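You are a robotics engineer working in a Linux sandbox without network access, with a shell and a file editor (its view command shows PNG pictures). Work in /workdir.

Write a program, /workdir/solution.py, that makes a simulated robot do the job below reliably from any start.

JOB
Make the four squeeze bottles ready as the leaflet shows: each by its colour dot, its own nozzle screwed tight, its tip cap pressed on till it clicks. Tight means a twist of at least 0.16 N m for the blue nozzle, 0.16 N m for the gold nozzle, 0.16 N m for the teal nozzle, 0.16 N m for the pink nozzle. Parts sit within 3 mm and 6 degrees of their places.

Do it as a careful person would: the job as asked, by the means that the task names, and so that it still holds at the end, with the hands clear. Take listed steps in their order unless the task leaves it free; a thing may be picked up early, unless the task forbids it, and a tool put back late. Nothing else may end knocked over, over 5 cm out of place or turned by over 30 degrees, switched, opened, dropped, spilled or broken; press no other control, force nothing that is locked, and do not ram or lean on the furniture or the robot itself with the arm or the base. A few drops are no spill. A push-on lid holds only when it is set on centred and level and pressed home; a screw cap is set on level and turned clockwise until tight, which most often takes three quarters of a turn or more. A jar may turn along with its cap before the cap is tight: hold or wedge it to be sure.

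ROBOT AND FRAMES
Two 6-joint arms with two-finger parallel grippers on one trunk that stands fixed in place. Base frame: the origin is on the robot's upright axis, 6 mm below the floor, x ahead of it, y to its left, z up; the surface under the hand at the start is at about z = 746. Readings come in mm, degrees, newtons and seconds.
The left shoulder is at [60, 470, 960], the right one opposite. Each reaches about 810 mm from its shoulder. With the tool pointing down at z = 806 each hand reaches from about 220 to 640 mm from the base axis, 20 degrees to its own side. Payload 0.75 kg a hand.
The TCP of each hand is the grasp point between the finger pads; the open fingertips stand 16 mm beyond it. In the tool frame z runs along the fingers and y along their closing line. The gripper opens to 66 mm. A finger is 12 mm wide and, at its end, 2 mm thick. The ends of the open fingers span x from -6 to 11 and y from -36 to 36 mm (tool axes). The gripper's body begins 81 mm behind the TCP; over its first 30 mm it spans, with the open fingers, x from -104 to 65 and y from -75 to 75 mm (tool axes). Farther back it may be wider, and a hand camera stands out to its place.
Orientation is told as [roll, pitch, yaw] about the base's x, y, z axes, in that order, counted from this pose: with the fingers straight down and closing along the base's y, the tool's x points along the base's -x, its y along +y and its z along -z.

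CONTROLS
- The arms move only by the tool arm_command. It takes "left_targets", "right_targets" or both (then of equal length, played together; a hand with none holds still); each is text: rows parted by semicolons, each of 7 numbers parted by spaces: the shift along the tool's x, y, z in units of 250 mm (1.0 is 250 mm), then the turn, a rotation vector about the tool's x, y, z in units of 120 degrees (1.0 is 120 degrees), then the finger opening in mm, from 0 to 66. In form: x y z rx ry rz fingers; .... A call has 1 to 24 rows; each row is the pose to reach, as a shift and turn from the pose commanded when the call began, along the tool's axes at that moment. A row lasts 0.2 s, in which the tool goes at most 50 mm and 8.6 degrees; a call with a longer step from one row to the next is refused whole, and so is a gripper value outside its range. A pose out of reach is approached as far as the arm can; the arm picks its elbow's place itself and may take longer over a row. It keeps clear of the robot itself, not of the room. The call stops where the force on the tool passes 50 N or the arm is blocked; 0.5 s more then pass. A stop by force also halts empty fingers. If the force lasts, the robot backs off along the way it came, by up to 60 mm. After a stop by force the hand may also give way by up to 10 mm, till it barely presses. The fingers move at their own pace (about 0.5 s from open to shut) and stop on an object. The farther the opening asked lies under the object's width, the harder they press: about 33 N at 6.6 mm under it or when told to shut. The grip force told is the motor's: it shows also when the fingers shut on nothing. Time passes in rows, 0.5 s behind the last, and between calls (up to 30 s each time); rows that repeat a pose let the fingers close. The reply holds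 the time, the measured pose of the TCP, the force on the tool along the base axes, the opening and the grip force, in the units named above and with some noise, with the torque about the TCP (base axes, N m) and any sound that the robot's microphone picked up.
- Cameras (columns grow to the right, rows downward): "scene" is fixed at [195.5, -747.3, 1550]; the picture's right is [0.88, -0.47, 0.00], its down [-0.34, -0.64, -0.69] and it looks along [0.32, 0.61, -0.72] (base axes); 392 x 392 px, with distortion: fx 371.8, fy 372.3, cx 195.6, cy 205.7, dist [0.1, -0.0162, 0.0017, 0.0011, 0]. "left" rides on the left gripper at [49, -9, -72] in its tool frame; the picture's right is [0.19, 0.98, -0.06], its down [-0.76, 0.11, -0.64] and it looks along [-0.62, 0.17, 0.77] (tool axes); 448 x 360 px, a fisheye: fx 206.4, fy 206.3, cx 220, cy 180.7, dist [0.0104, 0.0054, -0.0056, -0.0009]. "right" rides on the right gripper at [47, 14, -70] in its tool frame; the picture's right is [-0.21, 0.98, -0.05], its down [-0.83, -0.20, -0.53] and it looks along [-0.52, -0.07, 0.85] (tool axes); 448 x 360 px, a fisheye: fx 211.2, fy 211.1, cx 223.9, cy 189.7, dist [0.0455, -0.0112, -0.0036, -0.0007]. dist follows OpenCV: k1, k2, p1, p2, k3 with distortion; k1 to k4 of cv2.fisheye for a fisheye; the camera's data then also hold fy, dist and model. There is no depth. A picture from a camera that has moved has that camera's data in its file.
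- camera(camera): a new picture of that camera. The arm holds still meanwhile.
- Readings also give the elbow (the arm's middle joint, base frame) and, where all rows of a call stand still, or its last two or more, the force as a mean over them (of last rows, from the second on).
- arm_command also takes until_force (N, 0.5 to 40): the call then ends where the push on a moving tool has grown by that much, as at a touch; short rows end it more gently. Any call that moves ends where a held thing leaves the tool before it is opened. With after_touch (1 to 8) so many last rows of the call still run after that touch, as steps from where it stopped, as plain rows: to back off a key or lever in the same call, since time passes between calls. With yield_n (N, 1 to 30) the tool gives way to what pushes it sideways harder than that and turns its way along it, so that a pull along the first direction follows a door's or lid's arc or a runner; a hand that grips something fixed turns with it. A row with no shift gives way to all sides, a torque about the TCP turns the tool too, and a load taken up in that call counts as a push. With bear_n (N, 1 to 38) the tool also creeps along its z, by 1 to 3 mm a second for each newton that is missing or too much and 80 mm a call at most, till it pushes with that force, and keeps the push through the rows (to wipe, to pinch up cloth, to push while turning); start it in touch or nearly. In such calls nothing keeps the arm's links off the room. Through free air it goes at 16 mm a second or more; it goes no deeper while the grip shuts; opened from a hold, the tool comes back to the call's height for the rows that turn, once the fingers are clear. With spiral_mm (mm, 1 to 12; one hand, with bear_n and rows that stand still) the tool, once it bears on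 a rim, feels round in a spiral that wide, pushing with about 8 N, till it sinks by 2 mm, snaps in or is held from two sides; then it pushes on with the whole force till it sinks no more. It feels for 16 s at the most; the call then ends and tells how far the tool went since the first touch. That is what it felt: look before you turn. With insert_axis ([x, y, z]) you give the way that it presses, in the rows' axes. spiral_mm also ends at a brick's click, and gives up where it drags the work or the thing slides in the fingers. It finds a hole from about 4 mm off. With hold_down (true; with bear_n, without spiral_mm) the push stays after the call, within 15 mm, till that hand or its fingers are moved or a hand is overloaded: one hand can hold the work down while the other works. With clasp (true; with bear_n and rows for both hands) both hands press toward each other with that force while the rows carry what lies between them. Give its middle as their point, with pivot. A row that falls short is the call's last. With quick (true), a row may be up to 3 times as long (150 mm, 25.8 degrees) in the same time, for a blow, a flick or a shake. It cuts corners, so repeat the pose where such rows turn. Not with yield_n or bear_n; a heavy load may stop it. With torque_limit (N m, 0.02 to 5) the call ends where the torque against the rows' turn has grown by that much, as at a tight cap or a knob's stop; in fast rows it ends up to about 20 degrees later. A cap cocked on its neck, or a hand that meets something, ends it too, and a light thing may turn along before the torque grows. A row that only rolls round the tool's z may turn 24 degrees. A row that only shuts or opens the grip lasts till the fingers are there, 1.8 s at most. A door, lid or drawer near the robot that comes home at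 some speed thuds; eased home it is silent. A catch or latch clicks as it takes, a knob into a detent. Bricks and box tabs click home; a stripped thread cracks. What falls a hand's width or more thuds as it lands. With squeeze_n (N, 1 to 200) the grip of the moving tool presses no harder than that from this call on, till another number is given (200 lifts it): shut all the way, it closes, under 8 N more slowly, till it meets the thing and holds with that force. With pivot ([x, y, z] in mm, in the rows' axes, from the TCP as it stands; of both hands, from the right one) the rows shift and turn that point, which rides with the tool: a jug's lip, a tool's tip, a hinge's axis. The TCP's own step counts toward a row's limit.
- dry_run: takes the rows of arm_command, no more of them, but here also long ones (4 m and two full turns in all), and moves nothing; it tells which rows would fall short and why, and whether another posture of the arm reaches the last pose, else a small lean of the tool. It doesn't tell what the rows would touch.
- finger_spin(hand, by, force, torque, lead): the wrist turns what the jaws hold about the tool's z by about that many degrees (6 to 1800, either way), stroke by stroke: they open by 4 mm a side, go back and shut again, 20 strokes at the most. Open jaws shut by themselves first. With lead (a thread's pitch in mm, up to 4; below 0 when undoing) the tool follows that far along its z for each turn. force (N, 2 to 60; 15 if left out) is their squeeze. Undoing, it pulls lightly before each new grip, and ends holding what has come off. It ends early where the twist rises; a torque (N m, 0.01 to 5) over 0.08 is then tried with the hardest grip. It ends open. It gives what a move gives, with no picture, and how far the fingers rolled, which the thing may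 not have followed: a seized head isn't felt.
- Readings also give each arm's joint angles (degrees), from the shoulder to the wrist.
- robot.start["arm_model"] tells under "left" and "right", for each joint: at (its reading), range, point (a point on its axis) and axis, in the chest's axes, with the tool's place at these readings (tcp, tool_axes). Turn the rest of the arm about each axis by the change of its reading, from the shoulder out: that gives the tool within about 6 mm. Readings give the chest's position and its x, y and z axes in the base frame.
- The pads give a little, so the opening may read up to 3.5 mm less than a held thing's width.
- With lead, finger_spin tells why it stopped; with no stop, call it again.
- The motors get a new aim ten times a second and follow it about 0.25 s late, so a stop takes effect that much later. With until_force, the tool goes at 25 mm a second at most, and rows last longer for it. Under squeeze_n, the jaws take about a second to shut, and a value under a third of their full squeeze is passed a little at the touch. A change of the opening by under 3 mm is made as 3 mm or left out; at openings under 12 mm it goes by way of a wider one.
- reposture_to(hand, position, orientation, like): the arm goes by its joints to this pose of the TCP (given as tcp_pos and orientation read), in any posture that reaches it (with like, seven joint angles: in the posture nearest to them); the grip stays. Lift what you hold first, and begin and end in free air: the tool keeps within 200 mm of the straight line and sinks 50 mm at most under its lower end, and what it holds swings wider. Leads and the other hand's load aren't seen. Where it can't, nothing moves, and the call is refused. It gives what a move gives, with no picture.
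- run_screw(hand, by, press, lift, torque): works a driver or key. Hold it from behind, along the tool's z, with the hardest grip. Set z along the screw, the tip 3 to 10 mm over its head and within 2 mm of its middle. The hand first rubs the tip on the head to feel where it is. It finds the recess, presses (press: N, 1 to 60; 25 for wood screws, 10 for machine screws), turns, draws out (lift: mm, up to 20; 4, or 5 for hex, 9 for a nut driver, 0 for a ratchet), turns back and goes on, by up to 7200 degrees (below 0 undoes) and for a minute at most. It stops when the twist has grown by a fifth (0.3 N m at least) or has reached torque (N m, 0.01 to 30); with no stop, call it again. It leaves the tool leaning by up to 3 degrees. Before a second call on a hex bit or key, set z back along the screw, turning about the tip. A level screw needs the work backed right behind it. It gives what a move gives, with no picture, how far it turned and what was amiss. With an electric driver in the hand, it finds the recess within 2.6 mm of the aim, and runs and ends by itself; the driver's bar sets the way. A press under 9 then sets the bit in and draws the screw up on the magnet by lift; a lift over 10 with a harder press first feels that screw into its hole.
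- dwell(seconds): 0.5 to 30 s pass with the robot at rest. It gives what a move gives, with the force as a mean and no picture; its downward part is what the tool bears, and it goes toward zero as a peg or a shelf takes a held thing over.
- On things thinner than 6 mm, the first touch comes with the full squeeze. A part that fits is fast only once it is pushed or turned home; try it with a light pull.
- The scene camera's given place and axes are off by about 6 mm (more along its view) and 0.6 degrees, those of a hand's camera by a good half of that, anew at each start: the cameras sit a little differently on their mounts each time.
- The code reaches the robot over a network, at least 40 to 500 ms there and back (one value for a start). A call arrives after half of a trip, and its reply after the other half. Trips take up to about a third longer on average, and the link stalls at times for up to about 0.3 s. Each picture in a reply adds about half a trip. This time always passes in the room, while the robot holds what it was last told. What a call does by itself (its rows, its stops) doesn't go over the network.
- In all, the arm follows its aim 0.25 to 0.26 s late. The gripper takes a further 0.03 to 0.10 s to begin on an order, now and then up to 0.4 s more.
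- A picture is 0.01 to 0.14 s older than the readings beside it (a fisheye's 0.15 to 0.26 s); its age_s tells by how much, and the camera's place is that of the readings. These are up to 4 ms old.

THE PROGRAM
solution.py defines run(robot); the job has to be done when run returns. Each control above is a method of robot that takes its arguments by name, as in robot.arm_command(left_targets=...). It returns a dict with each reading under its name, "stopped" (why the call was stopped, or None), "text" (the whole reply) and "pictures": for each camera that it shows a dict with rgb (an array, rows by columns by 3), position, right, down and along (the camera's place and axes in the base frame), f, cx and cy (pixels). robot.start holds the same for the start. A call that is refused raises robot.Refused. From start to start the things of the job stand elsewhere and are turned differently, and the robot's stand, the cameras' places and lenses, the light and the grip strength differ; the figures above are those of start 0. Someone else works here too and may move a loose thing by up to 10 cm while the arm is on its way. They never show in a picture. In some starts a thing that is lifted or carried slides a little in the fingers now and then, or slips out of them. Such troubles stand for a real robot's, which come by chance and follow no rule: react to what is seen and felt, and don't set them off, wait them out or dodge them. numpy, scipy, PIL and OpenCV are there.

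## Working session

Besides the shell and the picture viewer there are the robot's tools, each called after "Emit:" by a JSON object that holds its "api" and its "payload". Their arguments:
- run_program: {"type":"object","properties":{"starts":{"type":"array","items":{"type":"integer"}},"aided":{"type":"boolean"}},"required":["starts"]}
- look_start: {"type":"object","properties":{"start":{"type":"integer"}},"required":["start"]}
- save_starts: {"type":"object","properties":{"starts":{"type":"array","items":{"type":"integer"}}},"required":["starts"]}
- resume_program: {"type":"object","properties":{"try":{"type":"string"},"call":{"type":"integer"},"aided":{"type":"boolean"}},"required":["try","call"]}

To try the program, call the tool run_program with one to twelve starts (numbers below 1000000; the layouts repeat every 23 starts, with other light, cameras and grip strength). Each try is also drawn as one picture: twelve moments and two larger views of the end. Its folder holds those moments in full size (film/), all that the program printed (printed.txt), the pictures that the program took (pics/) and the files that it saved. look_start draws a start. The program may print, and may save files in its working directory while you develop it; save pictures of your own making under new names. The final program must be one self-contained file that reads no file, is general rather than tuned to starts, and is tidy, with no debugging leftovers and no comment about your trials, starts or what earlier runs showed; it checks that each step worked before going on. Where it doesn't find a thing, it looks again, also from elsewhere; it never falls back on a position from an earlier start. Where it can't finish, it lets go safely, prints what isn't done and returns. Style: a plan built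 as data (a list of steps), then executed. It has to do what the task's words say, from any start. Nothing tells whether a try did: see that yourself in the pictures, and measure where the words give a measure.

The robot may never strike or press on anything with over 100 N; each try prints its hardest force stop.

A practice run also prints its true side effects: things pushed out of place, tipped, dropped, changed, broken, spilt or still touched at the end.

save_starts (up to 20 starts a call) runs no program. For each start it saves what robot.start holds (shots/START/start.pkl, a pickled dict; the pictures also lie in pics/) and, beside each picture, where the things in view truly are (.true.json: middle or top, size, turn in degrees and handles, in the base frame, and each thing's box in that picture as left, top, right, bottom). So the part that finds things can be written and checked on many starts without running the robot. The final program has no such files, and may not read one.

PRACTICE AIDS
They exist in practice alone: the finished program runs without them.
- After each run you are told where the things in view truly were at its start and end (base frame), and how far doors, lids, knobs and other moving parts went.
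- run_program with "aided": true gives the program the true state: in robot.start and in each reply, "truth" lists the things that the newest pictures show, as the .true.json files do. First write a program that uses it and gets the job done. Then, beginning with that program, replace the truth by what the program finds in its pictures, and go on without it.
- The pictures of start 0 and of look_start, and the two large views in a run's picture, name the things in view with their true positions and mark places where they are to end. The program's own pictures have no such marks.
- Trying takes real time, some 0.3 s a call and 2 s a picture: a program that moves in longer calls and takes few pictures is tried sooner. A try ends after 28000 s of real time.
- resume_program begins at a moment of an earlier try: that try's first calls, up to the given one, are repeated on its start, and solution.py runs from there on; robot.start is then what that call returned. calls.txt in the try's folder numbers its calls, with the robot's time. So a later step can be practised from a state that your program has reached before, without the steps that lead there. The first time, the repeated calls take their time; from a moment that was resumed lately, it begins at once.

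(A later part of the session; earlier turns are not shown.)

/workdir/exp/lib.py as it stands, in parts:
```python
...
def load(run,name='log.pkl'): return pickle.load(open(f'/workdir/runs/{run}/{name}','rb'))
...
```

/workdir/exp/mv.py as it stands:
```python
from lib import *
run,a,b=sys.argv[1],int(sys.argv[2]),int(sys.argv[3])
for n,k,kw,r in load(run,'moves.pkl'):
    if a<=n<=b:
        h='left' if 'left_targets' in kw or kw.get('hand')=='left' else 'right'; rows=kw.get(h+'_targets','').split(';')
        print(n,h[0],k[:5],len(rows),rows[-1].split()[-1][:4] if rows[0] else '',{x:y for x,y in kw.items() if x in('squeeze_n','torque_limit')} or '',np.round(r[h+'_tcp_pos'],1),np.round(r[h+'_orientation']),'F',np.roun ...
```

Emit:
{"api": "run_program", "payload": {"starts": [2,3,6,7,9,10,11,15,16,19,20,21], "aided": true}}

```text
start 2: the program ran to its end; ended at 2078 s after 1211 calls; force stops 0; side effects: none; picture: runs/038_start2/film.png
truly, at the start (base frame, mm): squeeze bottle holder middle [471.0, -66.0, 752.0], turned 88.0 degrees; blue squeeze bottle middle [416.0, 250.0, 789.0], turned 100.0 degrees; gold squeeze bottle middle [322.0, 274.0, 789.0], turned 86.0 degrees; teal squeeze bottle middle [394.0, 49.0, 752.0], turned 174.0 degrees; pink squeeze bottle middle [517.0, 144.0, 789.0], turned -53.0 degrees; blue nozzle middle [630.0, -478.0, 747.0], turned 62.0 degrees; gold nozzle middle [643.0, -283.0, 755.0], turned 153.0 degrees; teal nozzle middle [652.0, -339.0, 755.0], turned -167.0 degrees; pink nozzle middle [547.0, -326.0, 755.0], turned -63.0 degrees; blue tip cap middle [247.0, -252.0, 739.0], turned -57.0 degrees; gold tip cap middle [467.0, -427.0, 747.0], turned 62.0 degrees; teal tip cap middle [391.0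, -251.0, 747.0], turned -50.0 degrees; pink tip cap middle [250.0, -328.0, 739.0], turned 138.0 degrees; bottle board middle [452.0, 241.0, 736.0], turned -89.0 degrees; nozzle board middle [530.0, -351.0, 736.0], turned -86.0 degrees
truly, at the end (base frame, mm): squeeze bottle holder middle [471.0, -66.0, 752.0], turned 88.0 degrees; blue squeeze bottle middle [460.0, -163.0, 792.0], turned -3.0 degrees; gold squeeze bottle middle [462.0, -98.0, 792.0], turned 177.0 degrees; teal squeeze bottle middle [464.0, -34.0, 792.0], turned 178.0 degrees; pink squeeze bottle middle [467.0, 31.0, 792.0], turned -92.0 degrees; blue nozzle middle [460.0, -163.0, 849.0], turned 75.0 degrees; gold nozzle middle [462.0, -98.0, 849.0], turned -133.0 degrees; teal nozzle middle [464.0, -34.0, 849.0], turned -112.0 degrees; pink nozzle middle [467.0, 31.0, 849.0], turned -110.0 degrees; blue tip cap middle [460.0, -163.0, 868.0], turned -95.0 degrees; gold tip cap middle [462.0, -98.0, 868.0], turned 159.0 degrees; teal tip cap middle [464.0, -34.0, 868.0], turned 166.0 degrees; pink tip cap middle [467.0, 31.0, 868.0], turned -152.0 degrees; nozzle board middle [529.0, -351.0, 736.0], turned -86.0 degrees; bottle board middle [452.0, 241.0, 736.0], turned -89.0 degrees
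Setback: the pink nozzle has not come tight
Setback: the blue nozzle has not come tight
Setback: the blue nozzle has not come tight
All four bottles are ready.
[1211 1543s] cpu 49

start 3: the program ran to its end; ended at 2036 s after 1114 calls; force stops 0; side effects: none; picture: runs/038_start3/film.png
truly, at the start (base frame, mm): squeeze bottle holder middle [579.0, -78.0, 766.0], turned 54.0 degrees; blue squeeze bottle middle [662.0, 145.0, 803.0], turned 145.0 degrees; gold squeeze bottle middle [590.0, 325.0, 803.0], turned -117.0 degrees; teal squeeze bottle middle [428.0, 199.0, 803.0], turned 102.0 degrees; pink squeeze bottle middle [514.0, 183.0, 803.0], turned -111.0 degrees; blue nozzle middle [570.0, -472.0, 776.0], turned 134.0 degrees; gold nozzle middle [621.0, -242.0, 769.0], turned 10.0 degrees; teal nozzle middle [639.0, -310.0, 769.0], turned -142.0 degrees; pink nozzle middle [534.0, -304.0, 769.0], turned 47.0 degrees; blue tip cap middle [365.0, -363.0, 761.0], turned -72.0 degrees; gold tip cap middle [383.0, -416.0, 761.0], turned -148.0 degrees; teal tip cap middle [336.0, -221.0, 752.0], turned -30.0 degrees; pink tip cap middle [410.0, -376.0, 765.0], turned -54.0 degrees; nozzle board middle [503.0, -364.0, 750.0], turned -95.0 degrees; bottle board middle [576.0, 228.0, 750.0], turned -101.0 degrees
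truly, at the end (base frame, mm): squeeze bottle holder middle [577.0, -77.0, 766.0], turned 52.0 degrees; blue squeeze bottle middle [509.0, -151.0, 807.0], turned -38.0 degrees; gold squeeze bottle middle [549.0, -99.0, 807.0], turned 142.0 degrees; teal squeeze bottle middle [591.0, -46.0, 807.0], turned 52.0 degrees; pink squeeze bottle middle [630.0, 6.0, 807.0], turned -38.0 degrees; blue nozzle middle [509.0, -151.0, 864.0], turned 24.0 degrees; gold nozzle middle [549.0, -99.0, 864.0], turned -60.0 degrees; teal nozzle middle [591.0, -46.0, 864.0], turned -63.0 degrees; pink nozzle middle [630.0, 6.0, 864.0], turned -54.0 degrees; blue tip cap middle [509.0, -151.0, 884.0], turned 170.0 degrees; gold tip cap middle [549.0, -99.0, 884.0], turned 167.0 degrees; teal tip cap middle [591.0, -46.0, 884.0], turned -169.0 degrees; pink tip cap middle [630.0, 6.0, 884.0], turned 73.0 degrees; nozzle board middle [503.0, -364.0, 750.0], turned -95.0 degrees; bottle board middle [576.0, 228.0, 750.0], turned -101.0 degrees
All four bottles are ready.
[1114 1517s] cpu 46

start 6: the program ran to its end; ended at 2215 s after 1293 calls; force stops 0; side effects: none; picture: runs/038_start6/film.png
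truly, at the start (base frame, mm): squeeze bottle holder middle [517.0, 30.0, 752.0], turned -12.0 degrees; blue squeeze bottle middle [486.0, 241.0, 789.0], turned -40.0 degrees; gold squeeze bottle middle [456.0, 361.0, 789.0], turned -173.0 degrees; teal squeeze bottle middle [579.0, 353.0, 789.0], turned -155.0 degrees; pink squeeze bottle middle [555.0, 223.0, 789.0], turned 38.0 degrees; blue nozzle middle [511.0, -377.0, 756.0], turned -98.0 degrees; gold nozzle middle [642.0, -188.0, 743.0], turned 156.0 degrees; teal nozzle middle [626.0, -359.0, 756.0], turned 122.0 degrees; pink nozzle middle [605.0, -429.0, 756.0], turned -148.0 degrees; blue tip cap middle [401.0, -292.0, 739.0], turned 52.0 degrees; gold tip cap middle [363.0, -351.0, 739.0], turned -77.0 degrees; teal tip cap middle [443.0, -197.0, 739.0], turned -44.0 degrees; pink tip cap middle [415.0, -400.0, 739.0], turned -33.0 degrees; bottle board middle [557.0, 268.0, 737.0], turned -85.0 degrees; nozzle board middle [611.0, -356.0, 737.0], turned -109.0 degrees
truly, at the end (base frame, mm): squeeze bottle holder middle [517.0, 31.0, 752.0], turned -12.0 degrees; blue squeeze bottle middle [427.0, 58.0, 791.0], turned -103.0 degrees; gold squeeze bottle middle [489.0, 45.0, 791.0], turned 78.0 degrees; teal squeeze bottle middle [550.0, 32.0, 791.0], turned 78.0 degrees; pink squeeze bottle middle [612.0, 19.0, 791.0], turned -12.0 degrees; blue nozzle middle [427.0, 58.0, 846.0], turned 133.0 degrees; gold nozzle middle [489.0, 45.0, 846.0], turned -25.0 degrees; teal nozzle middle [550.0, 32.0, 846.0], turned -142.0 degrees; blue tip cap middle [427.0, 58.0, 864.0], turned -160.0 degrees; gold tip cap middle [489.0, 45.0, 864.0], turned -161.0 degrees; teal tip cap middle [550.0, 32.0,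 864.0], turned -124.0 degrees; pink tip cap middle [642.0, 122.0, 739.0], turned 162.0 degrees; bottle board middle [557.0, 268.0, 737.0], turned -85.0 degrees; bottle rack leaflet middle [825.0, -7.0, 871.0], turned -90.0 degrees; nozzle board middle [611.0, -356.0, 737.0], turned -109.0 degrees
Setback: the fingers did not get a proper hold of the pink bottle
Setback: stopped in row 3 (right hand): the held thing left the tool; the commanded pose is now the measured o
Setback: the pink tip cap has slipped out of the fingers
Setback: there is no way to get the pink tip cap to its place
Setback: there is no way to get the pink tip cap to its place
Setback: there is no way to get the pink tip cap to its place
Setback: there is no way to get the pink tip cap to its place
Setback: there is no way to get the pink tip cap to its place
[1293 1681s] cpu 62

start 7: the program ran to its end; ended at 70 s after 47 calls; force stops 3, the hardest at 72 N; side effects: none; picture: runs/038_start7/film.png
truly, at the start (base frame, mm): squeeze bottle holder middle [505.0, -150.0, 762.0], turned 11.0 degrees; blue squeeze bottle middle [555.0, 295.0, 797.0], turned 8.0 degrees; gold squeeze bottle middle [571.0, 228.0, 797.0], turned -8.0 degrees; teal squeeze bottle middle [341.0, 89.0, 789.0], turned -129.0 degrees; pink squeeze bottle middle [420.0, 231.0, 797.0], turned -104.0 degrees; blue nozzle middle [480.0, -399.0, 765.0], turned -90.0 degrees; gold nozzle middle [615.0, -328.0, 765.0], turned -16.0 degrees; teal nozzle middle [601.0, -437.0, 765.0], turned -148.0 degrees; pink nozzle middle [576.0, -387.0, 765.0], turned -37.0 degrees; blue tip cap middle [251.0, -302.0, 749.0], turned 70.0 degrees; gold tip cap middle [413.0, -445.0, 758.0], turned 94.0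 degrees; teal tip cap middle [422.0, -275.0, 758.0], turned -111.0 degrees; pink tip cap middle [318.0, -380.0, 749.0], turned -117.0 degrees; nozzle board middle [484.0, -398.0, 747.0], turned -92.0 degrees; bottle board middle [541.0, 185.0, 747.0], turned -92.0 degrees
truly, at the end (base frame, mm): squeeze bottle holder middle [505.0, -150.0, 762.0], turned 11.0 degrees; blue squeeze bottle middle [555.0, 295.0, 797.0], turned 8.0 degrees; gold squeeze bottle middle [571.0, 228.0, 797.0], turned -8.0 degrees; teal squeeze bottle middle [341.0, 89.0, 789.0], turned -129.0 degrees; pink squeeze bottle middle [420.0, 231.0, 797.0], turned -104.0 degrees; blue nozzle middle [480.0, -399.0, 765.0], turned -90.0 degrees; gold nozzle middle [615.0, -328.0, 765.0], turned -16.0 degrees; teal nozzle middle [601.0, -437.0, 765.0], turned -148.0 degrees; pink nozzle middle [576.0, -387.0, 765.0], turned -37.0 degrees; blue tip cap middle [251.0, -302.0, 749.0], turned 70.0 degrees; gold tip cap middle [413.0, -445.0, 758.0], turned 94.0 degrees; teal tip cap middle [422.0, -275.0, 758.0], turned -111.0 degrees; pink tip cap middle [318.0, -380.0, 749.0], turned -117.0 degrees; nozzle board middle [484.0, -398.0, 747.0], turned -92.0 degrees; bottle board middle [541.0, 185.0, 747.0], turned -92.0 degrees
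Setback: stopped in row 5 (left hand): the force on the tool passed its limit at 70 N (the readings are from a
Setback: stopped in row 5 (left hand): the force on the tool passed its limit at 69 N (the readings are from a
Setback: stopped in row 5 (left hand): the force on the tool passed its limit at 72 N (the readings are from a
Not done: the whole job
[47 46s] cpu 1

start 9: the program ran to its end; ended at 2594 s after 1464 calls; force stops 0; side effects: sq tip pink is still touched; picture: runs/038_start9/film.png
truly, at the start (base frame, mm): squeeze bottle holder middle [624.0, 87.0, 760.0], turned -116.0 degrees; blue squeeze bottle middle [696.0, 341.0, 798.0], turned -151.0 degrees; gold squeeze bottle middle [360.0, 348.0, 788.0], turned 25.0 degrees; teal squeeze bottle middle [435.0, 317.0, 788.0], turned 70.0 degrees; pink squeeze bottle middle [618.0, 360.0, 798.0], turned -25.0 degrees; blue nozzle middle [628.0, -353.0, 755.0], turned 68.0 degrees; gold nozzle middle [637.0, -275.0, 764.0], turned 78.0 degrees; teal nozzle middle [646.0, -86.0, 764.0], turned 148.0 degrees; pink nozzle middle [547.0, -292.0, 764.0], turned 33.0 degrees; blue tip cap middle [406.0, -133.0, 756.0], turned 71.0 degrees; gold tip cap middle [308.0, -291.0, 746.0], turned 12.0 degrees; teal tip cap middle [421.0, -189.0, 756.0], turned -170.0 degrees; pink tip cap middle [471.0, -302.0, 756.0], turned -93.0 degrees; nozzle board middle [562.0, -224.0, 745.0], turned -79.0 degrees
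truly, at the end (base frame, mm): squeeze bottle holder middle [652.0, 155.0, 760.0], turned -120.0 degrees; gold squeeze bottle middle [675.0, 179.0, 800.0], turned -30.0 degrees; teal squeeze bottle middle [642.0, 122.0, 800.0], turned -30.0 degrees; pink squeeze bottle middle [609.0, 66.0, 800.0], turned -120.0 degrees; blue nozzle middle [707.0, 235.0, 857.0], turned 145.0 degrees; gold nozzle middle [675.0, 179.0, 857.0], turned 157.0 degrees; teal nozzle middle [642.0, 122.0, 857.0], turned -157.0 degrees; pink nozzle middle [609.0, 66.0, 857.0], turned -144.0 degrees; blue tip cap middle [416.0, -128.0, 756.0], turned 166.0 degrees; gold tip cap middle [308.0, -291.0, 746.0], turned 12.0 degrees; teal tip cap middle [433.0, -185.0, 756.0], turned -82.0 degrees; pink tip cap middle [570.0, 32.0, 759.0], turned 101.0 degrees; nozzle board middle [575.0, -217.0, 745.0], turned -78.0 degrees; bottle rack leaflet middle [877.0, 58.0, 875.0], turned -96.0 degrees; bottle board middle [653.0, 432.0, 745.0], turned -96.0 degrees
Setback: the pink tip cap does not go in
Setback: the pink tip cap does not go in
Setback: the pink tip cap does not go in
Setback: there is no clear way for the left arm
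Setback: there is no clear way for the right arm
Setback: there is no clear way for the right arm
Setback: there is no clear way for the right arm
Setback: there is no clear way for the right arm
[1464 1899s] cpu 63

start 10: the program ran to its end; ended at 1664 s after 956 calls; force stops 0; side effects: sq nozzle blue is still touched; picture: runs/038_start10/film.png
truly, at the start (base frame, mm): squeeze bottle holder middle [510.0, 122.0, 752.0], turned 15.0 degrees; blue squeeze bottle middle [454.0, 318.0, 788.0], turned -72.0 degrees; gold squeeze bottle middle [657.0, 418.0, 788.0], turned 75.0 degrees; teal squeeze bottle middle [372.0, 452.0, 788.0], turned 135.0 degrees; pink squeeze bottle middle [577.0, 522.0, 788.0], turned 65.0 degrees; blue nozzle middle [674.0, -263.0, 752.0], turned 80.0 degrees; gold nozzle middle [628.0, -149.0, 755.0], turned -158.0 degrees; teal nozzle middle [680.0, -209.0, 755.0], turned -58.0 degrees; pink nozzle middle [599.0, -216.0, 752.0], turned 136.0 degrees; blue tip cap middle [479.0, -192.0, 747.0], turned -131.0 degrees; gold tip cap middle [488.0, -351.0, 748.0], turned 92.0 degrees; teal tip cap middle [415.0, -145.0, 747.0], turned 97.0 degrees; pink tip cap middle [506.0, -256.0, 748.0], turned -145.0 degrees; nozzle board middle [565.0, -209.0, 737.0], turned -74.0 degrees
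truly, at the end (base frame, mm): squeeze bottle holder middle [509.0, 156.0, 752.0], turned -7.0 degrees; blue squeeze bottle middle [417.0, 176.0, 802.0], turned -97.0 degrees; gold squeeze bottle middle [327.0, 255.0, 752.0], turned 160.0 degrees; teal squeeze bottle middle [541.0, 160.0, 791.0], turned -97.0 degrees; pink squeeze bottle middle [602.0, 153.0, 791.0], turned -7.0 degrees; blue nozzle middle [417.0, 177.0, 861.0], turned -84.0 degrees; gold nozzle middle [347.0, 310.0, 752.0], turned 160.0 degrees; teal nozzle middle [541.0, 160.0, 845.0], turned -114.0 degrees; pink nozzle middle [602.0, 153.0, 845.0], turned -161.0 degrees; blue tip cap middle [479.0, -196.0, 748.0], turned 48.0 degrees; gold tip cap middle [484.0, -354.0, 748.0], turned 90.0 degrees; teal tip cap middle [415.0, -148.0, 748.0], turned 95.0 degrees; pink tip cap middle [505.0, -261.0, 748.0], turned 33.0 degrees; bottle board middle [523.0, 387.0, 737.0], turned -71.0 degrees; bottle rack leaflet middle [809.0, 38.0, 863.0], turned -84.0 degrees; nozzle board middle [564.0, -218.0, 737.0], turned -76.0 degrees
Setback: the seat of the teal nozzle has moved
Setback: the fingers did not get a proper hold of the gold nozzle
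Setback: the seat of the gold nozzle has moved
Setback: stopped in row 8 (right hand): the arm was blocked; the commanded pose is now the measured one
Setback: the seat of the gold nozzle has moved
Setback: the seat of the blue nozzle has moved
Setback: the blue nozzle does not go in
Setback: the seat of the blue nozzle has moved
[956 1286s] cpu 61

start 11: the program ran to its end; ended at 3011 s after 1469 calls; force stops 0; side effects: none; picture: runs/038_start11/film.png
truly, at the start (base frame, mm): squeeze bottle holder middle [494.0, 27.0, 767.0], turned -177.0 degrees; blue squeeze bottle middle [553.0, 433.0, 804.0], turned -33.0 degrees; gold squeeze bottle middle [525.0, 236.0, 804.0], turned -84.0 degrees; teal squeeze bottle middle [376.0, 244.0, 804.0], turned -150.0 degrees; pink squeeze bottle middle [387.0, 340.0, 804.0], turned -86.0 degrees; blue nozzle middle [746.0, -382.0, 759.0], turned 21.0 degrees; gold nozzle middle [587.0, -152.0, 771.0], turned -150.0 degrees; teal nozzle middle [639.0, -283.0, 771.0], turned -79.0 degrees; pink nozzle middle [533.0, -241.0, 771.0], turned -153.0 degrees; blue tip cap middle [463.0, -225.0, 764.0], turned 120.0 degrees; gold tip cap middle [440.0, -387.0, 754.0], turned 103.0 degrees; teal tip cap middle [421.0, -207.0, 763.0], turned 103.0 degrees; pink tip cap middle [466.0, -309.0, 764.0], turned -130.0 degrees; nozzle board middle [557.0, -242.0, 753.0], turned -67.0 degrees; bottle board middle [474.0, 344.0, 753.0], turned -92.0 degrees
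truly, at the end (base frame, mm): squeeze bottle holder middle [494.0, 26.0, 767.0], turned -177.0 degrees; blue squeeze bottle middle [590.0, 24.0, 807.0], turned -86.0 degrees; gold squeeze bottle middle [526.0, 20.0, 807.0], turned 1.0 degrees; teal squeeze bottle middle [462.0, 16.0, 807.0], turned 3.0 degrees; pink squeeze bottle middle [399.0, 13.0, 807.0], turned 91.0 degrees; blue nozzle middle [746.0, -382.0, 759.0], turned 21.0 degrees; gold nozzle middle [526.0, 20.0, 862.0], turned 8.0 degrees; teal nozzle middle [462.0, 16.0, 862.0], turned 43.0 degrees; pink nozzle middle [399.0, 13.0, 862.0], turned -86.0 degrees; blue tip cap middle [463.0, -225.0, 764.0], turned 120.0 degrees; gold tip cap middle [440.0, -387.0, 754.0], turned 103.0 degrees; teal tip cap middle [421.0, -207.0, 764.0], turned 102.0 degrees; pink tip cap middle [466.0, -309.0, 764.0], turned -130.0 degrees; nozzle board middle [557.0, -242.0, 753.0], turned -67.0 degrees; bottle board middle [474.0, 344.0, 753.0], turned -92.0 degrees
Setback: the blue nozzle is not to be seen
Setback: the blue nozzle is not to be seen
Setback: the blue nozzle is not to be seen
Setback: the blue nozzle is not to be seen
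Setback: the blue nozzle is not to be seen
Setback: the blue nozzle is not to be seen
Setback: the blue nozzle is not to be seen
Setback: the blue nozzle is not to be seen
[1469 1829s] cpu 49

start 15: the program ran to its end; ended at 1774 s after 1042 calls; force stops 0; side effects: none; picture: runs/038_start15/film.png
truly, at the start (base frame, mm): squeeze bottle holder middle [535.0, -112.0, 768.0], turned 164.0 degrees; blue squeeze bottle middle [511.0, 181.0, 806.0], turned -143.0 degrees; gold squeeze bottle middle [670.0, 253.0, 806.0], turned 5.0 degrees; teal squeeze bottle middle [560.0, 297.0, 806.0], turned -45.0 degrees; pink squeeze bottle middle [521.0, 100.0, 806.0], turned 2.0 degrees; blue nozzle middle [595.0, -486.0, 773.0], turned 166.0 degrees; gold nozzle middle [589.0, -347.0, 773.0], turned 73.0 degrees; teal nozzle middle [575.0, -543.0, 773.0], turned 33.0 degrees; pink nozzle middle [499.0, -385.0, 773.0], turned 28.0 degrees; blue tip cap middle [360.0, -365.0, 755.0], turned -29.0 degrees; gold tip cap middle [212.0, -382.0, 755.0], turned 90.0 degrees; teal tip cap middle [410.0, -357.0, 765.0], turned 43.0 degrees; pink tip cap middle [274.0, -328.0, 755.0], turned -83.0 degrees; bottle board middle [592.0, 174.0, 753.0], turned -137.0 degrees; nozzle board middle [499.0, -456.0, 753.0], turned -102.0 degrees
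truly, at the end (base frame, mm): squeeze bottle holder middle [535.0, -112.0, 768.0], turned 164.0 degrees; blue squeeze bottle middle [627.0, -145.0, 809.0], turned 75.0 degrees; gold squeeze bottle middle [565.0, -128.0, 809.0], turned -16.0 degrees; teal squeeze bottle middle [502.0, -110.0, 809.0], turned -106.0 degrees; pink squeeze bottle middle [439.0, -93.0, 809.0], turned -15.0 degrees; blue nozzle middle [627.0, -145.0, 865.0], turned -58.0 degrees; gold nozzle middle [565.0, -128.0, 865.0], turned -50.0 degrees; teal nozzle middle [502.0, -110.0, 865.0], turned -36.0 degrees; pink nozzle middle [439.0, -93.0, 865.0], turned -123.0 degrees; blue tip cap middle [627.0, -145.0, 884.0], turned -108.0 degrees; gold tip cap middle [565.0, -128.0, 884.0], turned -107.0 degrees; teal tip cap middle [502.0, -110.0, 884.0], turned 179.0 degrees; pink tip cap middle [439.0, -93.0, 884.0], turned 172.0 degrees; nozzle board middle [499.0, -465.0, 753.0], turned -101.0 degrees
Setback: the teal nozzle has not come tight
All four bottles are ready.
[1042 1347s] cpu 54

start 16: the program ran to its end; ended at 2347 s after 1414 calls; force stops 0; side effects: sq tip pink is still touched; sq left was pushed out of place; picture: runs/038_start16/film.png
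truly, at the start (base frame, mm): squeeze bottle holder middle [542.0, 33.0, 750.0], turned -34.0 degrees; blue squeeze bottle middle [718.0, 371.0, 787.0], turned 73.0 degrees; gold squeeze bottle middle [506.0, 312.0, 787.0], turned 122.0 degrees; teal squeeze bottle middle [607.0, 273.0, 787.0], turned 87.0 degrees; pink squeeze bottle middle [532.0, 377.0, 787.0], turned -88.0 degrees; blue nozzle middle [563.0, -206.0, 755.0], turned -135.0 degrees; gold nozzle middle [550.0, -287.0, 755.0], turned 89.0 degrees; teal nozzle middle [482.0, -206.0, 755.0], turned 117.0 degrees; pink nozzle middle [638.0, -207.0, 755.0], turned -47.0 degrees; blue tip cap middle [369.0, -236.0, 747.0], turned -144.0 degrees; gold tip cap middle [399.0, -173.0, 747.0], turned -151.0 degrees; teal tip cap middle [447.0, -59.0, 738.0], turned 65.0 degrees; pink tip cap middle [274.0, -101.0, 738.0], turned 119.0 degrees; nozzle board middle [501.0, -241.0, 736.0], turned -112.0 degrees
truly, at the end (base frame, mm): squeeze bottle holder middle [585.0, 302.0, 750.0], turned 133.0 degrees; blue squeeze bottle middle [644.0, 228.0, 789.0], turned -139.0 degrees; gold squeeze bottle middle [602.0, 274.0, 789.0], turned -137.0 degrees; teal squeeze bottle middle [559.0, 320.0, 789.0], turned -47.0 degrees; pink squeeze bottle middle [515.0, 365.0, 789.0], turned 133.0 degrees; blue nozzle middle [644.0, 228.0, 844.0], turned 143.0 degrees; gold nozzle middle [602.0, 274.0, 844.0], turned 139.0 degrees; teal nozzle middle [559.0, 320.0, 844.0], turned 83.0 degrees; pink nozzle middle [515.0, 365.0, 844.0], turned 120.0 degrees; blue tip cap middle [370.0, -237.0, 747.0], turned -53.0 degrees; gold tip cap middle [400.0, -174.0, 747.0], turned -61.0 degrees; teal tip cap middle [395.0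, -28.0, 738.0], turned 96.0 degrees; pink tip cap middle [335.0, -470.0, 1003.0], turned -16.0 degrees; nozzle board middle [502.0, -240.0, 736.0], turned -112.0 degrees
Setback: the seat of the gold nozzle has moved
Setback: stopped in row 5 (left hand): the held thing left the tool; the commanded pose is now the measured on
Setback: the seat of the blue nozzle has moved
Setback: the seat of the pink tip cap has moved
Setback: the holder is not to be seen
Setback: the holder is not to be seen
Setback: the holder is not to be seen
Setback: the pink tip cap is not to be seen
[1414 1868s] cpu 58

start 19: the program ran to its end; ended at 741 s after 390 calls; force stops 0; side effects: none; picture: runs/038_start19/film.png
truly, at the start (base frame, mm): squeeze bottle holder middle [555.0, 59.0, 755.0], turned -168.0 degrees; blue squeeze bottle middle [540.0, 324.0, 792.0], turned -57.0 degrees; gold squeeze bottle middle [462.0, 452.0, 792.0], turned -171.0 degrees; teal squeeze bottle middle [409.0, 326.0, 792.0], turned -62.0 degrees; pink squeeze bottle middle [632.0, 285.0, 792.0], turned 157.0 degrees; blue nozzle middle [565.0, -203.0, 759.0], turned 158.0 degrees; gold nozzle middle [652.0, -143.0, 750.0], turned -73.0 degrees; teal nozzle middle [447.0, -245.0, 759.0], turned 7.0 degrees; pink nozzle middle [624.0, -356.0, 759.0], turned 102.0 degrees; blue tip cap middle [425.0, -349.0, 751.0], turned -50.0 degrees; gold tip cap middle [370.0, -297.0, 751.0], turned -85.0 degrees; teal tip cap middle [367.0, -174.0, 751.0], turned -3.0 degrees; pink tip cap middle [412.0, -314.0, 755.0], turned 93.0 degrees; nozzle board middle [507.0, -275.0, 740.0], turned -82.0 degrees
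truly, at the end (base frame, mm): squeeze bottle holder middle [555.0, 59.0, 755.0], turned -167.0 degrees; blue squeeze bottle middle [649.0, 73.0, 795.0], turned 13.0 degrees; gold squeeze bottle middle [586.0, 59.0, 795.0], turned -167.0 degrees; teal squeeze bottle middle [524.0, 45.0, 795.0], turned -77.0 degrees; pink squeeze bottle middle [701.0, 258.0, 761.0], turned -16.0 degrees; blue nozzle middle [565.0, -203.0, 759.0], turned 158.0 degrees; gold nozzle middle [652.0, -143.0, 750.0], turned -73.0 degrees; teal nozzle middle [447.0, -245.0, 759.0], turned 7.0 degrees; pink nozzle middle [624.0, -356.0, 759.0], turned 102.0 degrees; blue tip cap middle [425.0, -349.0, 751.0], turned -50.0 degrees; gold tip cap middle [370.0, -297.0, 751.0], turned -85.0 degrees; teal tip cap middle [367.0, -174.0, 751.0], turned -3.0 degrees; pink tip cap middle [412.0, -314.0, 755.0], turned 93.0 degrees; bottle board middle [563.0, 363.0, 740.0], turned -105.0 degrees; bottle rack leaflet middle [831.0, 91.0, 879.0], turned -98.0 degrees; nozzle board middle [507.0, -275.0, 740.0], turned -82.0 degrees
Setback: the fingers did not get a proper hold of the blue bottle
Setback: there is no way to get the pink bottle to its place
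Setback: there is no way to get the pink bottle to its place
Setback: there is no way to get the pink bottle to its place
Setback: there is no way to get the pink bottle to its place
Setback: there is no way to get the pink bottle to its place
Setback: there is no way to get the pink bottle to its place
Setback: there is no way to get the pink bottle to its place
[390 501s] cpu 32

start 20: the program ran to its end; ended at 1943 s after 1162 calls; force stops 0; side effects: none; picture: runs/038_start20/film.png
truly, at the start (base frame, mm): squeeze bottle holder middle [525.0, 68.0, 764.0], turned 169.0 degrees; blue squeeze bottle middle [464.0, 352.0, 801.0], turned -113.0 degrees; gold squeeze bottle middle [405.0, 231.0, 801.0], turned -69.0 degrees; teal squeeze bottle middle [570.0, 286.0, 801.0], turned 110.0 degrees; pink squeeze bottle middle [547.0, 399.0, 801.0], turned -14.0 degrees; blue nozzle middle [673.0, -390.0, 768.0], turned -102.0 degrees; gold nozzle middle [602.0, -158.0, 768.0], turned -55.0 degrees; teal nozzle middle [680.0, -215.0, 768.0], turned 32.0 degrees; pink nozzle middle [508.0, -242.0, 768.0], turned 145.0 degrees; blue tip cap middle [431.0, -243.0, 760.0], turned 172.0 degrees; gold tip cap middle [454.0, -371.0, 760.0], turned 143.0 degrees; teal tip cap middle [321.0, -205.0, 750.0], turned -99.0 degrees; pink tip cap middle [403.0, -358.0, 760.0], turned 122.0 degrees; nozzle board middle [522.0, -287.0, 749.0], turned -78.0 degrees
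truly, at the end (base frame, mm): squeeze bottle holder middle [526.0, 69.0, 764.0], turned 170.0 degrees; blue squeeze bottle middle [619.0, 44.0, 803.0], turned -103.0 degrees; gold squeeze bottle middle [556.0, 56.0, 803.0], turned -102.0 degrees; teal squeeze bottle middle [493.0, 67.0, 803.0], turned 80.0 degrees; pink squeeze bottle middle [430.0, 79.0, 803.0], turned 80.0 degrees; blue nozzle middle [619.0, 44.0, 859.0], turned 150.0 degrees; gold nozzle middle [556.0, 56.0, 859.0], turned 145.0 degrees; teal nozzle middle [680.0, -215.0, 768.0], turned 32.0 degrees; pink nozzle middle [430.0, 79.0, 859.0], turned 151.0 degrees; gold tip cap middle [453.0, -370.0, 760.0], turned 149.0 degrees; teal tip cap middle [321.0, -205.0, 750.0], turned -99.0 degrees; pink tip cap middle [402.0, -358.0, 760.0], turned 131.0 degrees; nozzle board middle [522.0, -287.0, 749.0], turned -78.0 degrees; bottle rack leaflet middle [801.0, 10.0, 885.0], turned -90.0 degrees; bottle board middle [532.0, 328.0, 749.0], turned -97.0 degrees
Setback: the gold nozzle has not stayed in its place
Setback: there is no way to get the teal nozzle to its place
Setback: there is no way to get the teal nozzle to its place
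Setback: there is no way to get the teal nozzle to its place
Setback: there is no way to get the teal nozzle to its place
Setback: there is no way to get the teal nozzle to its place
Setback: there is no way to get the teal nozzle to its place
Setback: there is no way to get the teal nozzle to its place
[1162 1488s] cpu 61

start 21: the program ran to its end; ended at 2342 s after 1122 calls; force stops 0; side effects: none; picture: runs/038_start21/film.png
truly, at the start (base frame, mm): squeeze bottle holder middle [536.0, -135.0, 760.0], turned 176.0 degrees; blue squeeze bottle middle [489.0, 197.0, 797.0], turned -80.0 degrees; gold squeeze bottle middle [647.0, 122.0, 797.0], turned -127.0 degrees; teal squeeze bottle middle [549.0, 275.0, 797.0], turned 156.0 degrees; pink squeeze bottle middle [658.0, 240.0, 797.0], turned 110.0 degrees; blue nozzle middle [693.0, -488.0, 752.0], turned -166.0 degrees; gold nozzle middle [619.0, -297.0, 761.0], turned 118.0 degrees; teal nozzle middle [605.0, -390.0, 761.0], turned 115.0 degrees; pink nozzle middle [528.0, -431.0, 761.0], turned -80.0 degrees; blue tip cap middle [382.0, -336.0, 756.0], turned -144.0 degrees; gold tip cap middle [346.0, -439.0, 747.0], turned -177.0 degrees; teal tip cap middle [372.0, -250.0, 756.0], turned 113.0 degrees; pink tip cap middle [395.0, -376.0, 760.0], turned 82.0 degrees; nozzle board middle [504.0, -351.0, 745.0], turned -88.0 degrees; bottle board middle [630.0, 203.0, 745.0], turned -110.0 degrees
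truly, at the end (base frame, mm): squeeze bottle holder middle [536.0, -135.0, 760.0], turned 175.0 degrees; blue squeeze bottle middle [630.0, -151.0, 800.0], turned -6.0 degrees; gold squeeze bottle middle [567.0, -145.0, 800.0], turned 173.0 degrees; teal squeeze bottle middle [503.0, -140.0, 800.0], turned 83.0 degrees; pink squeeze bottle middle [440.0, -135.0, 800.0], turned 174.0 degrees; teal nozzle middle [503.0, -140.0, 855.0], turned -139.0 degrees; pink nozzle middle [440.0, -135.0, 855.0], turned -86.0 degrees; blue tip cap middle [381.0, -336.0, 756.0], turned -143.0 degrees; gold tip cap middle [346.0, -439.0, 747.0], turned -177.0 degrees; teal tip cap middle [371.0, -251.0, 756.0], turned 113.0 degrees; pink tip cap middle [393.0, -377.0, 760.0], turned 82.0 degrees; nozzle board middle [502.0, -352.0, 745.0], turned -88.0 degrees; bottle rack leaflet middle [827.0, -131.0, 875.0], turned -101.0 degrees; bottle board middle [630.0, 203.0, 745.0], turned -110.0 degrees
Setback: the pink nozzle has not come tight
Setback: the pink nozzle has not come tight
Setback: the pink nozzle has not come tight
Setback: the pink nozzle has not come tight
Setback: the pink nozzle has not come tight
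Setback: the pink nozzle has not come tight
Setback: the pink nozzle has not come tight
Setback: the pink nozzle has not come tight
[1122 1616s] cpu 53
```

```bash
cd /workdir && cp -r src /tmp/src_038; cat runs/038_start7/trace.txt | cut -c1-400; cd exp; python3 mv.py 038_start7 0 20 | cut -c1-200; python3 -c "
import pickle
L=pickle.load(open('/workdir/runs/038_start7/log.pkl','rb')); r=L[0][1]; print({k:v for k,v in r.items() if 'joint' in k or 'tcp' in k})
M=pickle.load(open('/workdir/runs/038_start7/moves.pkl','rb'))
for n,k,kw,r in M[:14]: print(n,r.get('left_joint angles'),r.get('left_elbow'))
"
```

```text
Setback: stopped in row 5 (left hand): the force on the tool passed its limit at 70 N (the readings are from after the stop); the commanded pose is now the measured one
Setback: stopped in row 5 (left hand): the force on the tool passed its limit at 69 N (the readings are from after the stop); the commanded pose is now the measured one
Setback: stopped in row 5 (left hand): the force on the tool passed its limit at 72 N (the readings are from after the stop); the commanded pose is now the measured one
Not done: the whole job
1 r repos 1   [ 345.9 -440.7 1016.4] [-0.  1.  0.] F [ 2.  0. -2.] w 66.0 0.0  
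2 r arm_c 4 66.0  [ 329.  -469.5 1019.9] [-0.  0. -0.] F [8. 0. 4.] w 66.0 0.1  
3 l repos 1   [353.9  -9.9 960.5] [ 1.  0. -0.] F [  7. -12.   3.] w 66.0 0.2  
4 l arm_c 24 66.0  [ 448.7  299.8 1002.5] [  0. -56. -35.] F [ 8. -3.  1.] w 66.0 0.1  
6 l arm_c 5 66.0  [ 449.9  240.6 1001.1] [  0. -56. -35.] F [-5.  4. -1.] w 66.0 0.2  
8 l arm_c 5 66.0  [ 452.2  179.1 1001. ] [ -1. -56. -34.] F [-5.  6. -1.] w 66.0 0.1  
10 l arm_c 5 66.0  [ 450.7  120.7 1001.2] [ -0. -56. -35.] F [-6.  6.  0.] w 66.0 0.1  
12 l arm_c 22 66.0  [333.  588.9 953.7] [ 0.  6. 21.] F [ 7.  3. -1.] w 66.0 0.2  
14 l arm_c 8 66.0  [516.5 584.3 952.6] [ 0.  6. 12.] F [-12.  -2.  -3.] w 66.0 0.1  
16 l arm_c 6 66.0  [536.5 583.8 955.6] [ 0.  3. 12.] F [-13.  -2.   3.] w 66.0 0.0 stopped in row 5 (left hand): the force on the tool passed its limit at 70 N (the readings are from after the stop); 
17 l repos 1   [536.1 583.7 955.9] [ 0.  3. 12.] F [0. 0. 3.] w 66.0 0.2  
18 l arm_c 23 66.0  [ 449.9  299.3 1002.3] [  0. -56. -36.] F [ 9. -2.  0.] w 66.0 0.1  
20 l arm_c 5 66.0  [ 448.   239.8 1001.4] [ -0. -56. -35.] F [-5.  4. -0.] w 66.0 0.0  
{'left_tcp_pos': [353.6, -9.6, 963.6], 'left_joint angles': [58.5, 52.0, 0.0, 25.5, 0.1, 103.6, 58.3], 'right_tcp_pos': [345.8, -440.2, 1016.3], 'right_joint angles': [6.0, -12.4, 0.0, 111.9, 0.0, 81.1, 5.9]}
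1 [58.5, 52.0, 0.0, 25.5, 0.0, 103.6, 58.3] [203.0, 237.1, 1098.1]
2 [58.5, 52.0, 0.0, 25.5, 0.0, 103.6, 58.3] [203.0, 237.1, 1098.1]
3 [58.5, 51.8, 0.0, 26.3, 0.1, 102.9, 58.3] [201.8, 236.9, 1099.0]
4 [16.5, -10.2, 0.0, 130.7, 73.2, 16.0, -83.2] [65.0, 469.1, 1266.0]
6 [28.0, -5.9, 0.0, 126.4, 58.7, 6.7, -62.5] [85.0, 457.0, 1265.0]
8 [37.2, 0.3, 0.0, 119.1, -17.8, 4.8, 19.6] [109.1, 433.0, 1260.2]
10 [44.8, 6.6, 0.0, 110.9, -49.8, 10.4, 54.9] [126.8, 403.9, 1250.9]
12 [-23.3, -3.7, 0.0, 115.4, -0.4, 74.3, -2.5] [97.1, 486.1, 1263.0]
14 [-14.0, 28.5, 0.0, 70.0, -0.2, 87.7, -1.8] [250.2, 517.2, 1194.9]
16 [-13.4, 30.3, 0.0, 66.1, -0.2, 86.7, -1.2] [258.0, 517.1, 1189.0]
17 [-13.4, 30.3, 0.0, 66.2, -0.2, 86.8, -1.2] [256.9, 517.0, 1189.0]
18 [16.5, -10.0, 0.0, 130.6, 74.5, 16.0, -84.7] [66.0, 467.9, 1266.0]
20 [28.1, -6.0, 0.0, 126.3, 54.9, 7.3, -58.4] [83.9, 457.0, 1265.0]
22 [37.3, 0.0, 0.0, 119.5, -19.7, 4.9, 21.2] [108.0, 434.1, 1260.0]
```

View /workdir/runs/038_start7/film.png

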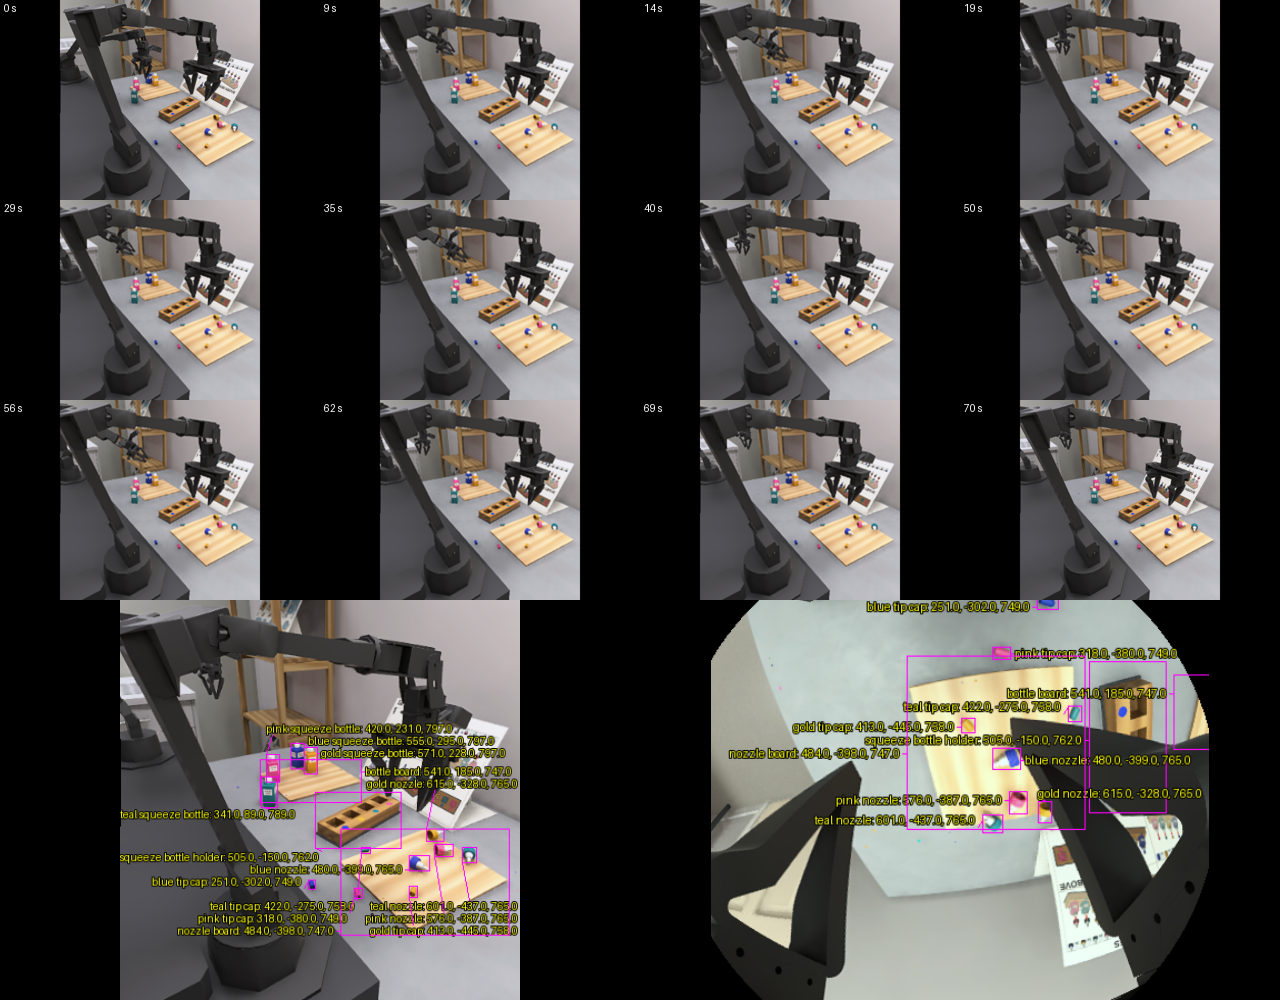

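```bash
cd /workdir && cat > /tmp/m.py <<'EOF'
import pickle,cv2,numpy as np,sys
ims=[]
for s in range(int(sys.argv[1]),int(sys.argv[2])):
    r=pickle.load(open(f'/workdir/shots/{s}/start.pkl','rb')); im=np.asarray(r['pictures']['scene']['rgb'],np.uint8); im=cv2.resize(im,(300,300),interpolation=cv2.INTER_AREA); cv2.putText(im,str(s),(2,290),0,.7,(255,255,0),2); ims.append(im)
while len(ims)%5: ims.append(ims[0]*0)
cv2.imwrite(sys.argv[3],np.vstack([np.hstack(ims[i:i+5]) for i in range(0,len(ims),5)])[:,:,::-1])
EOF
python3 /tmp/m.py 0 20 v/a.png; python3 /tmp/m.py 20 40 v/b.png
```

```text
(no output)
```

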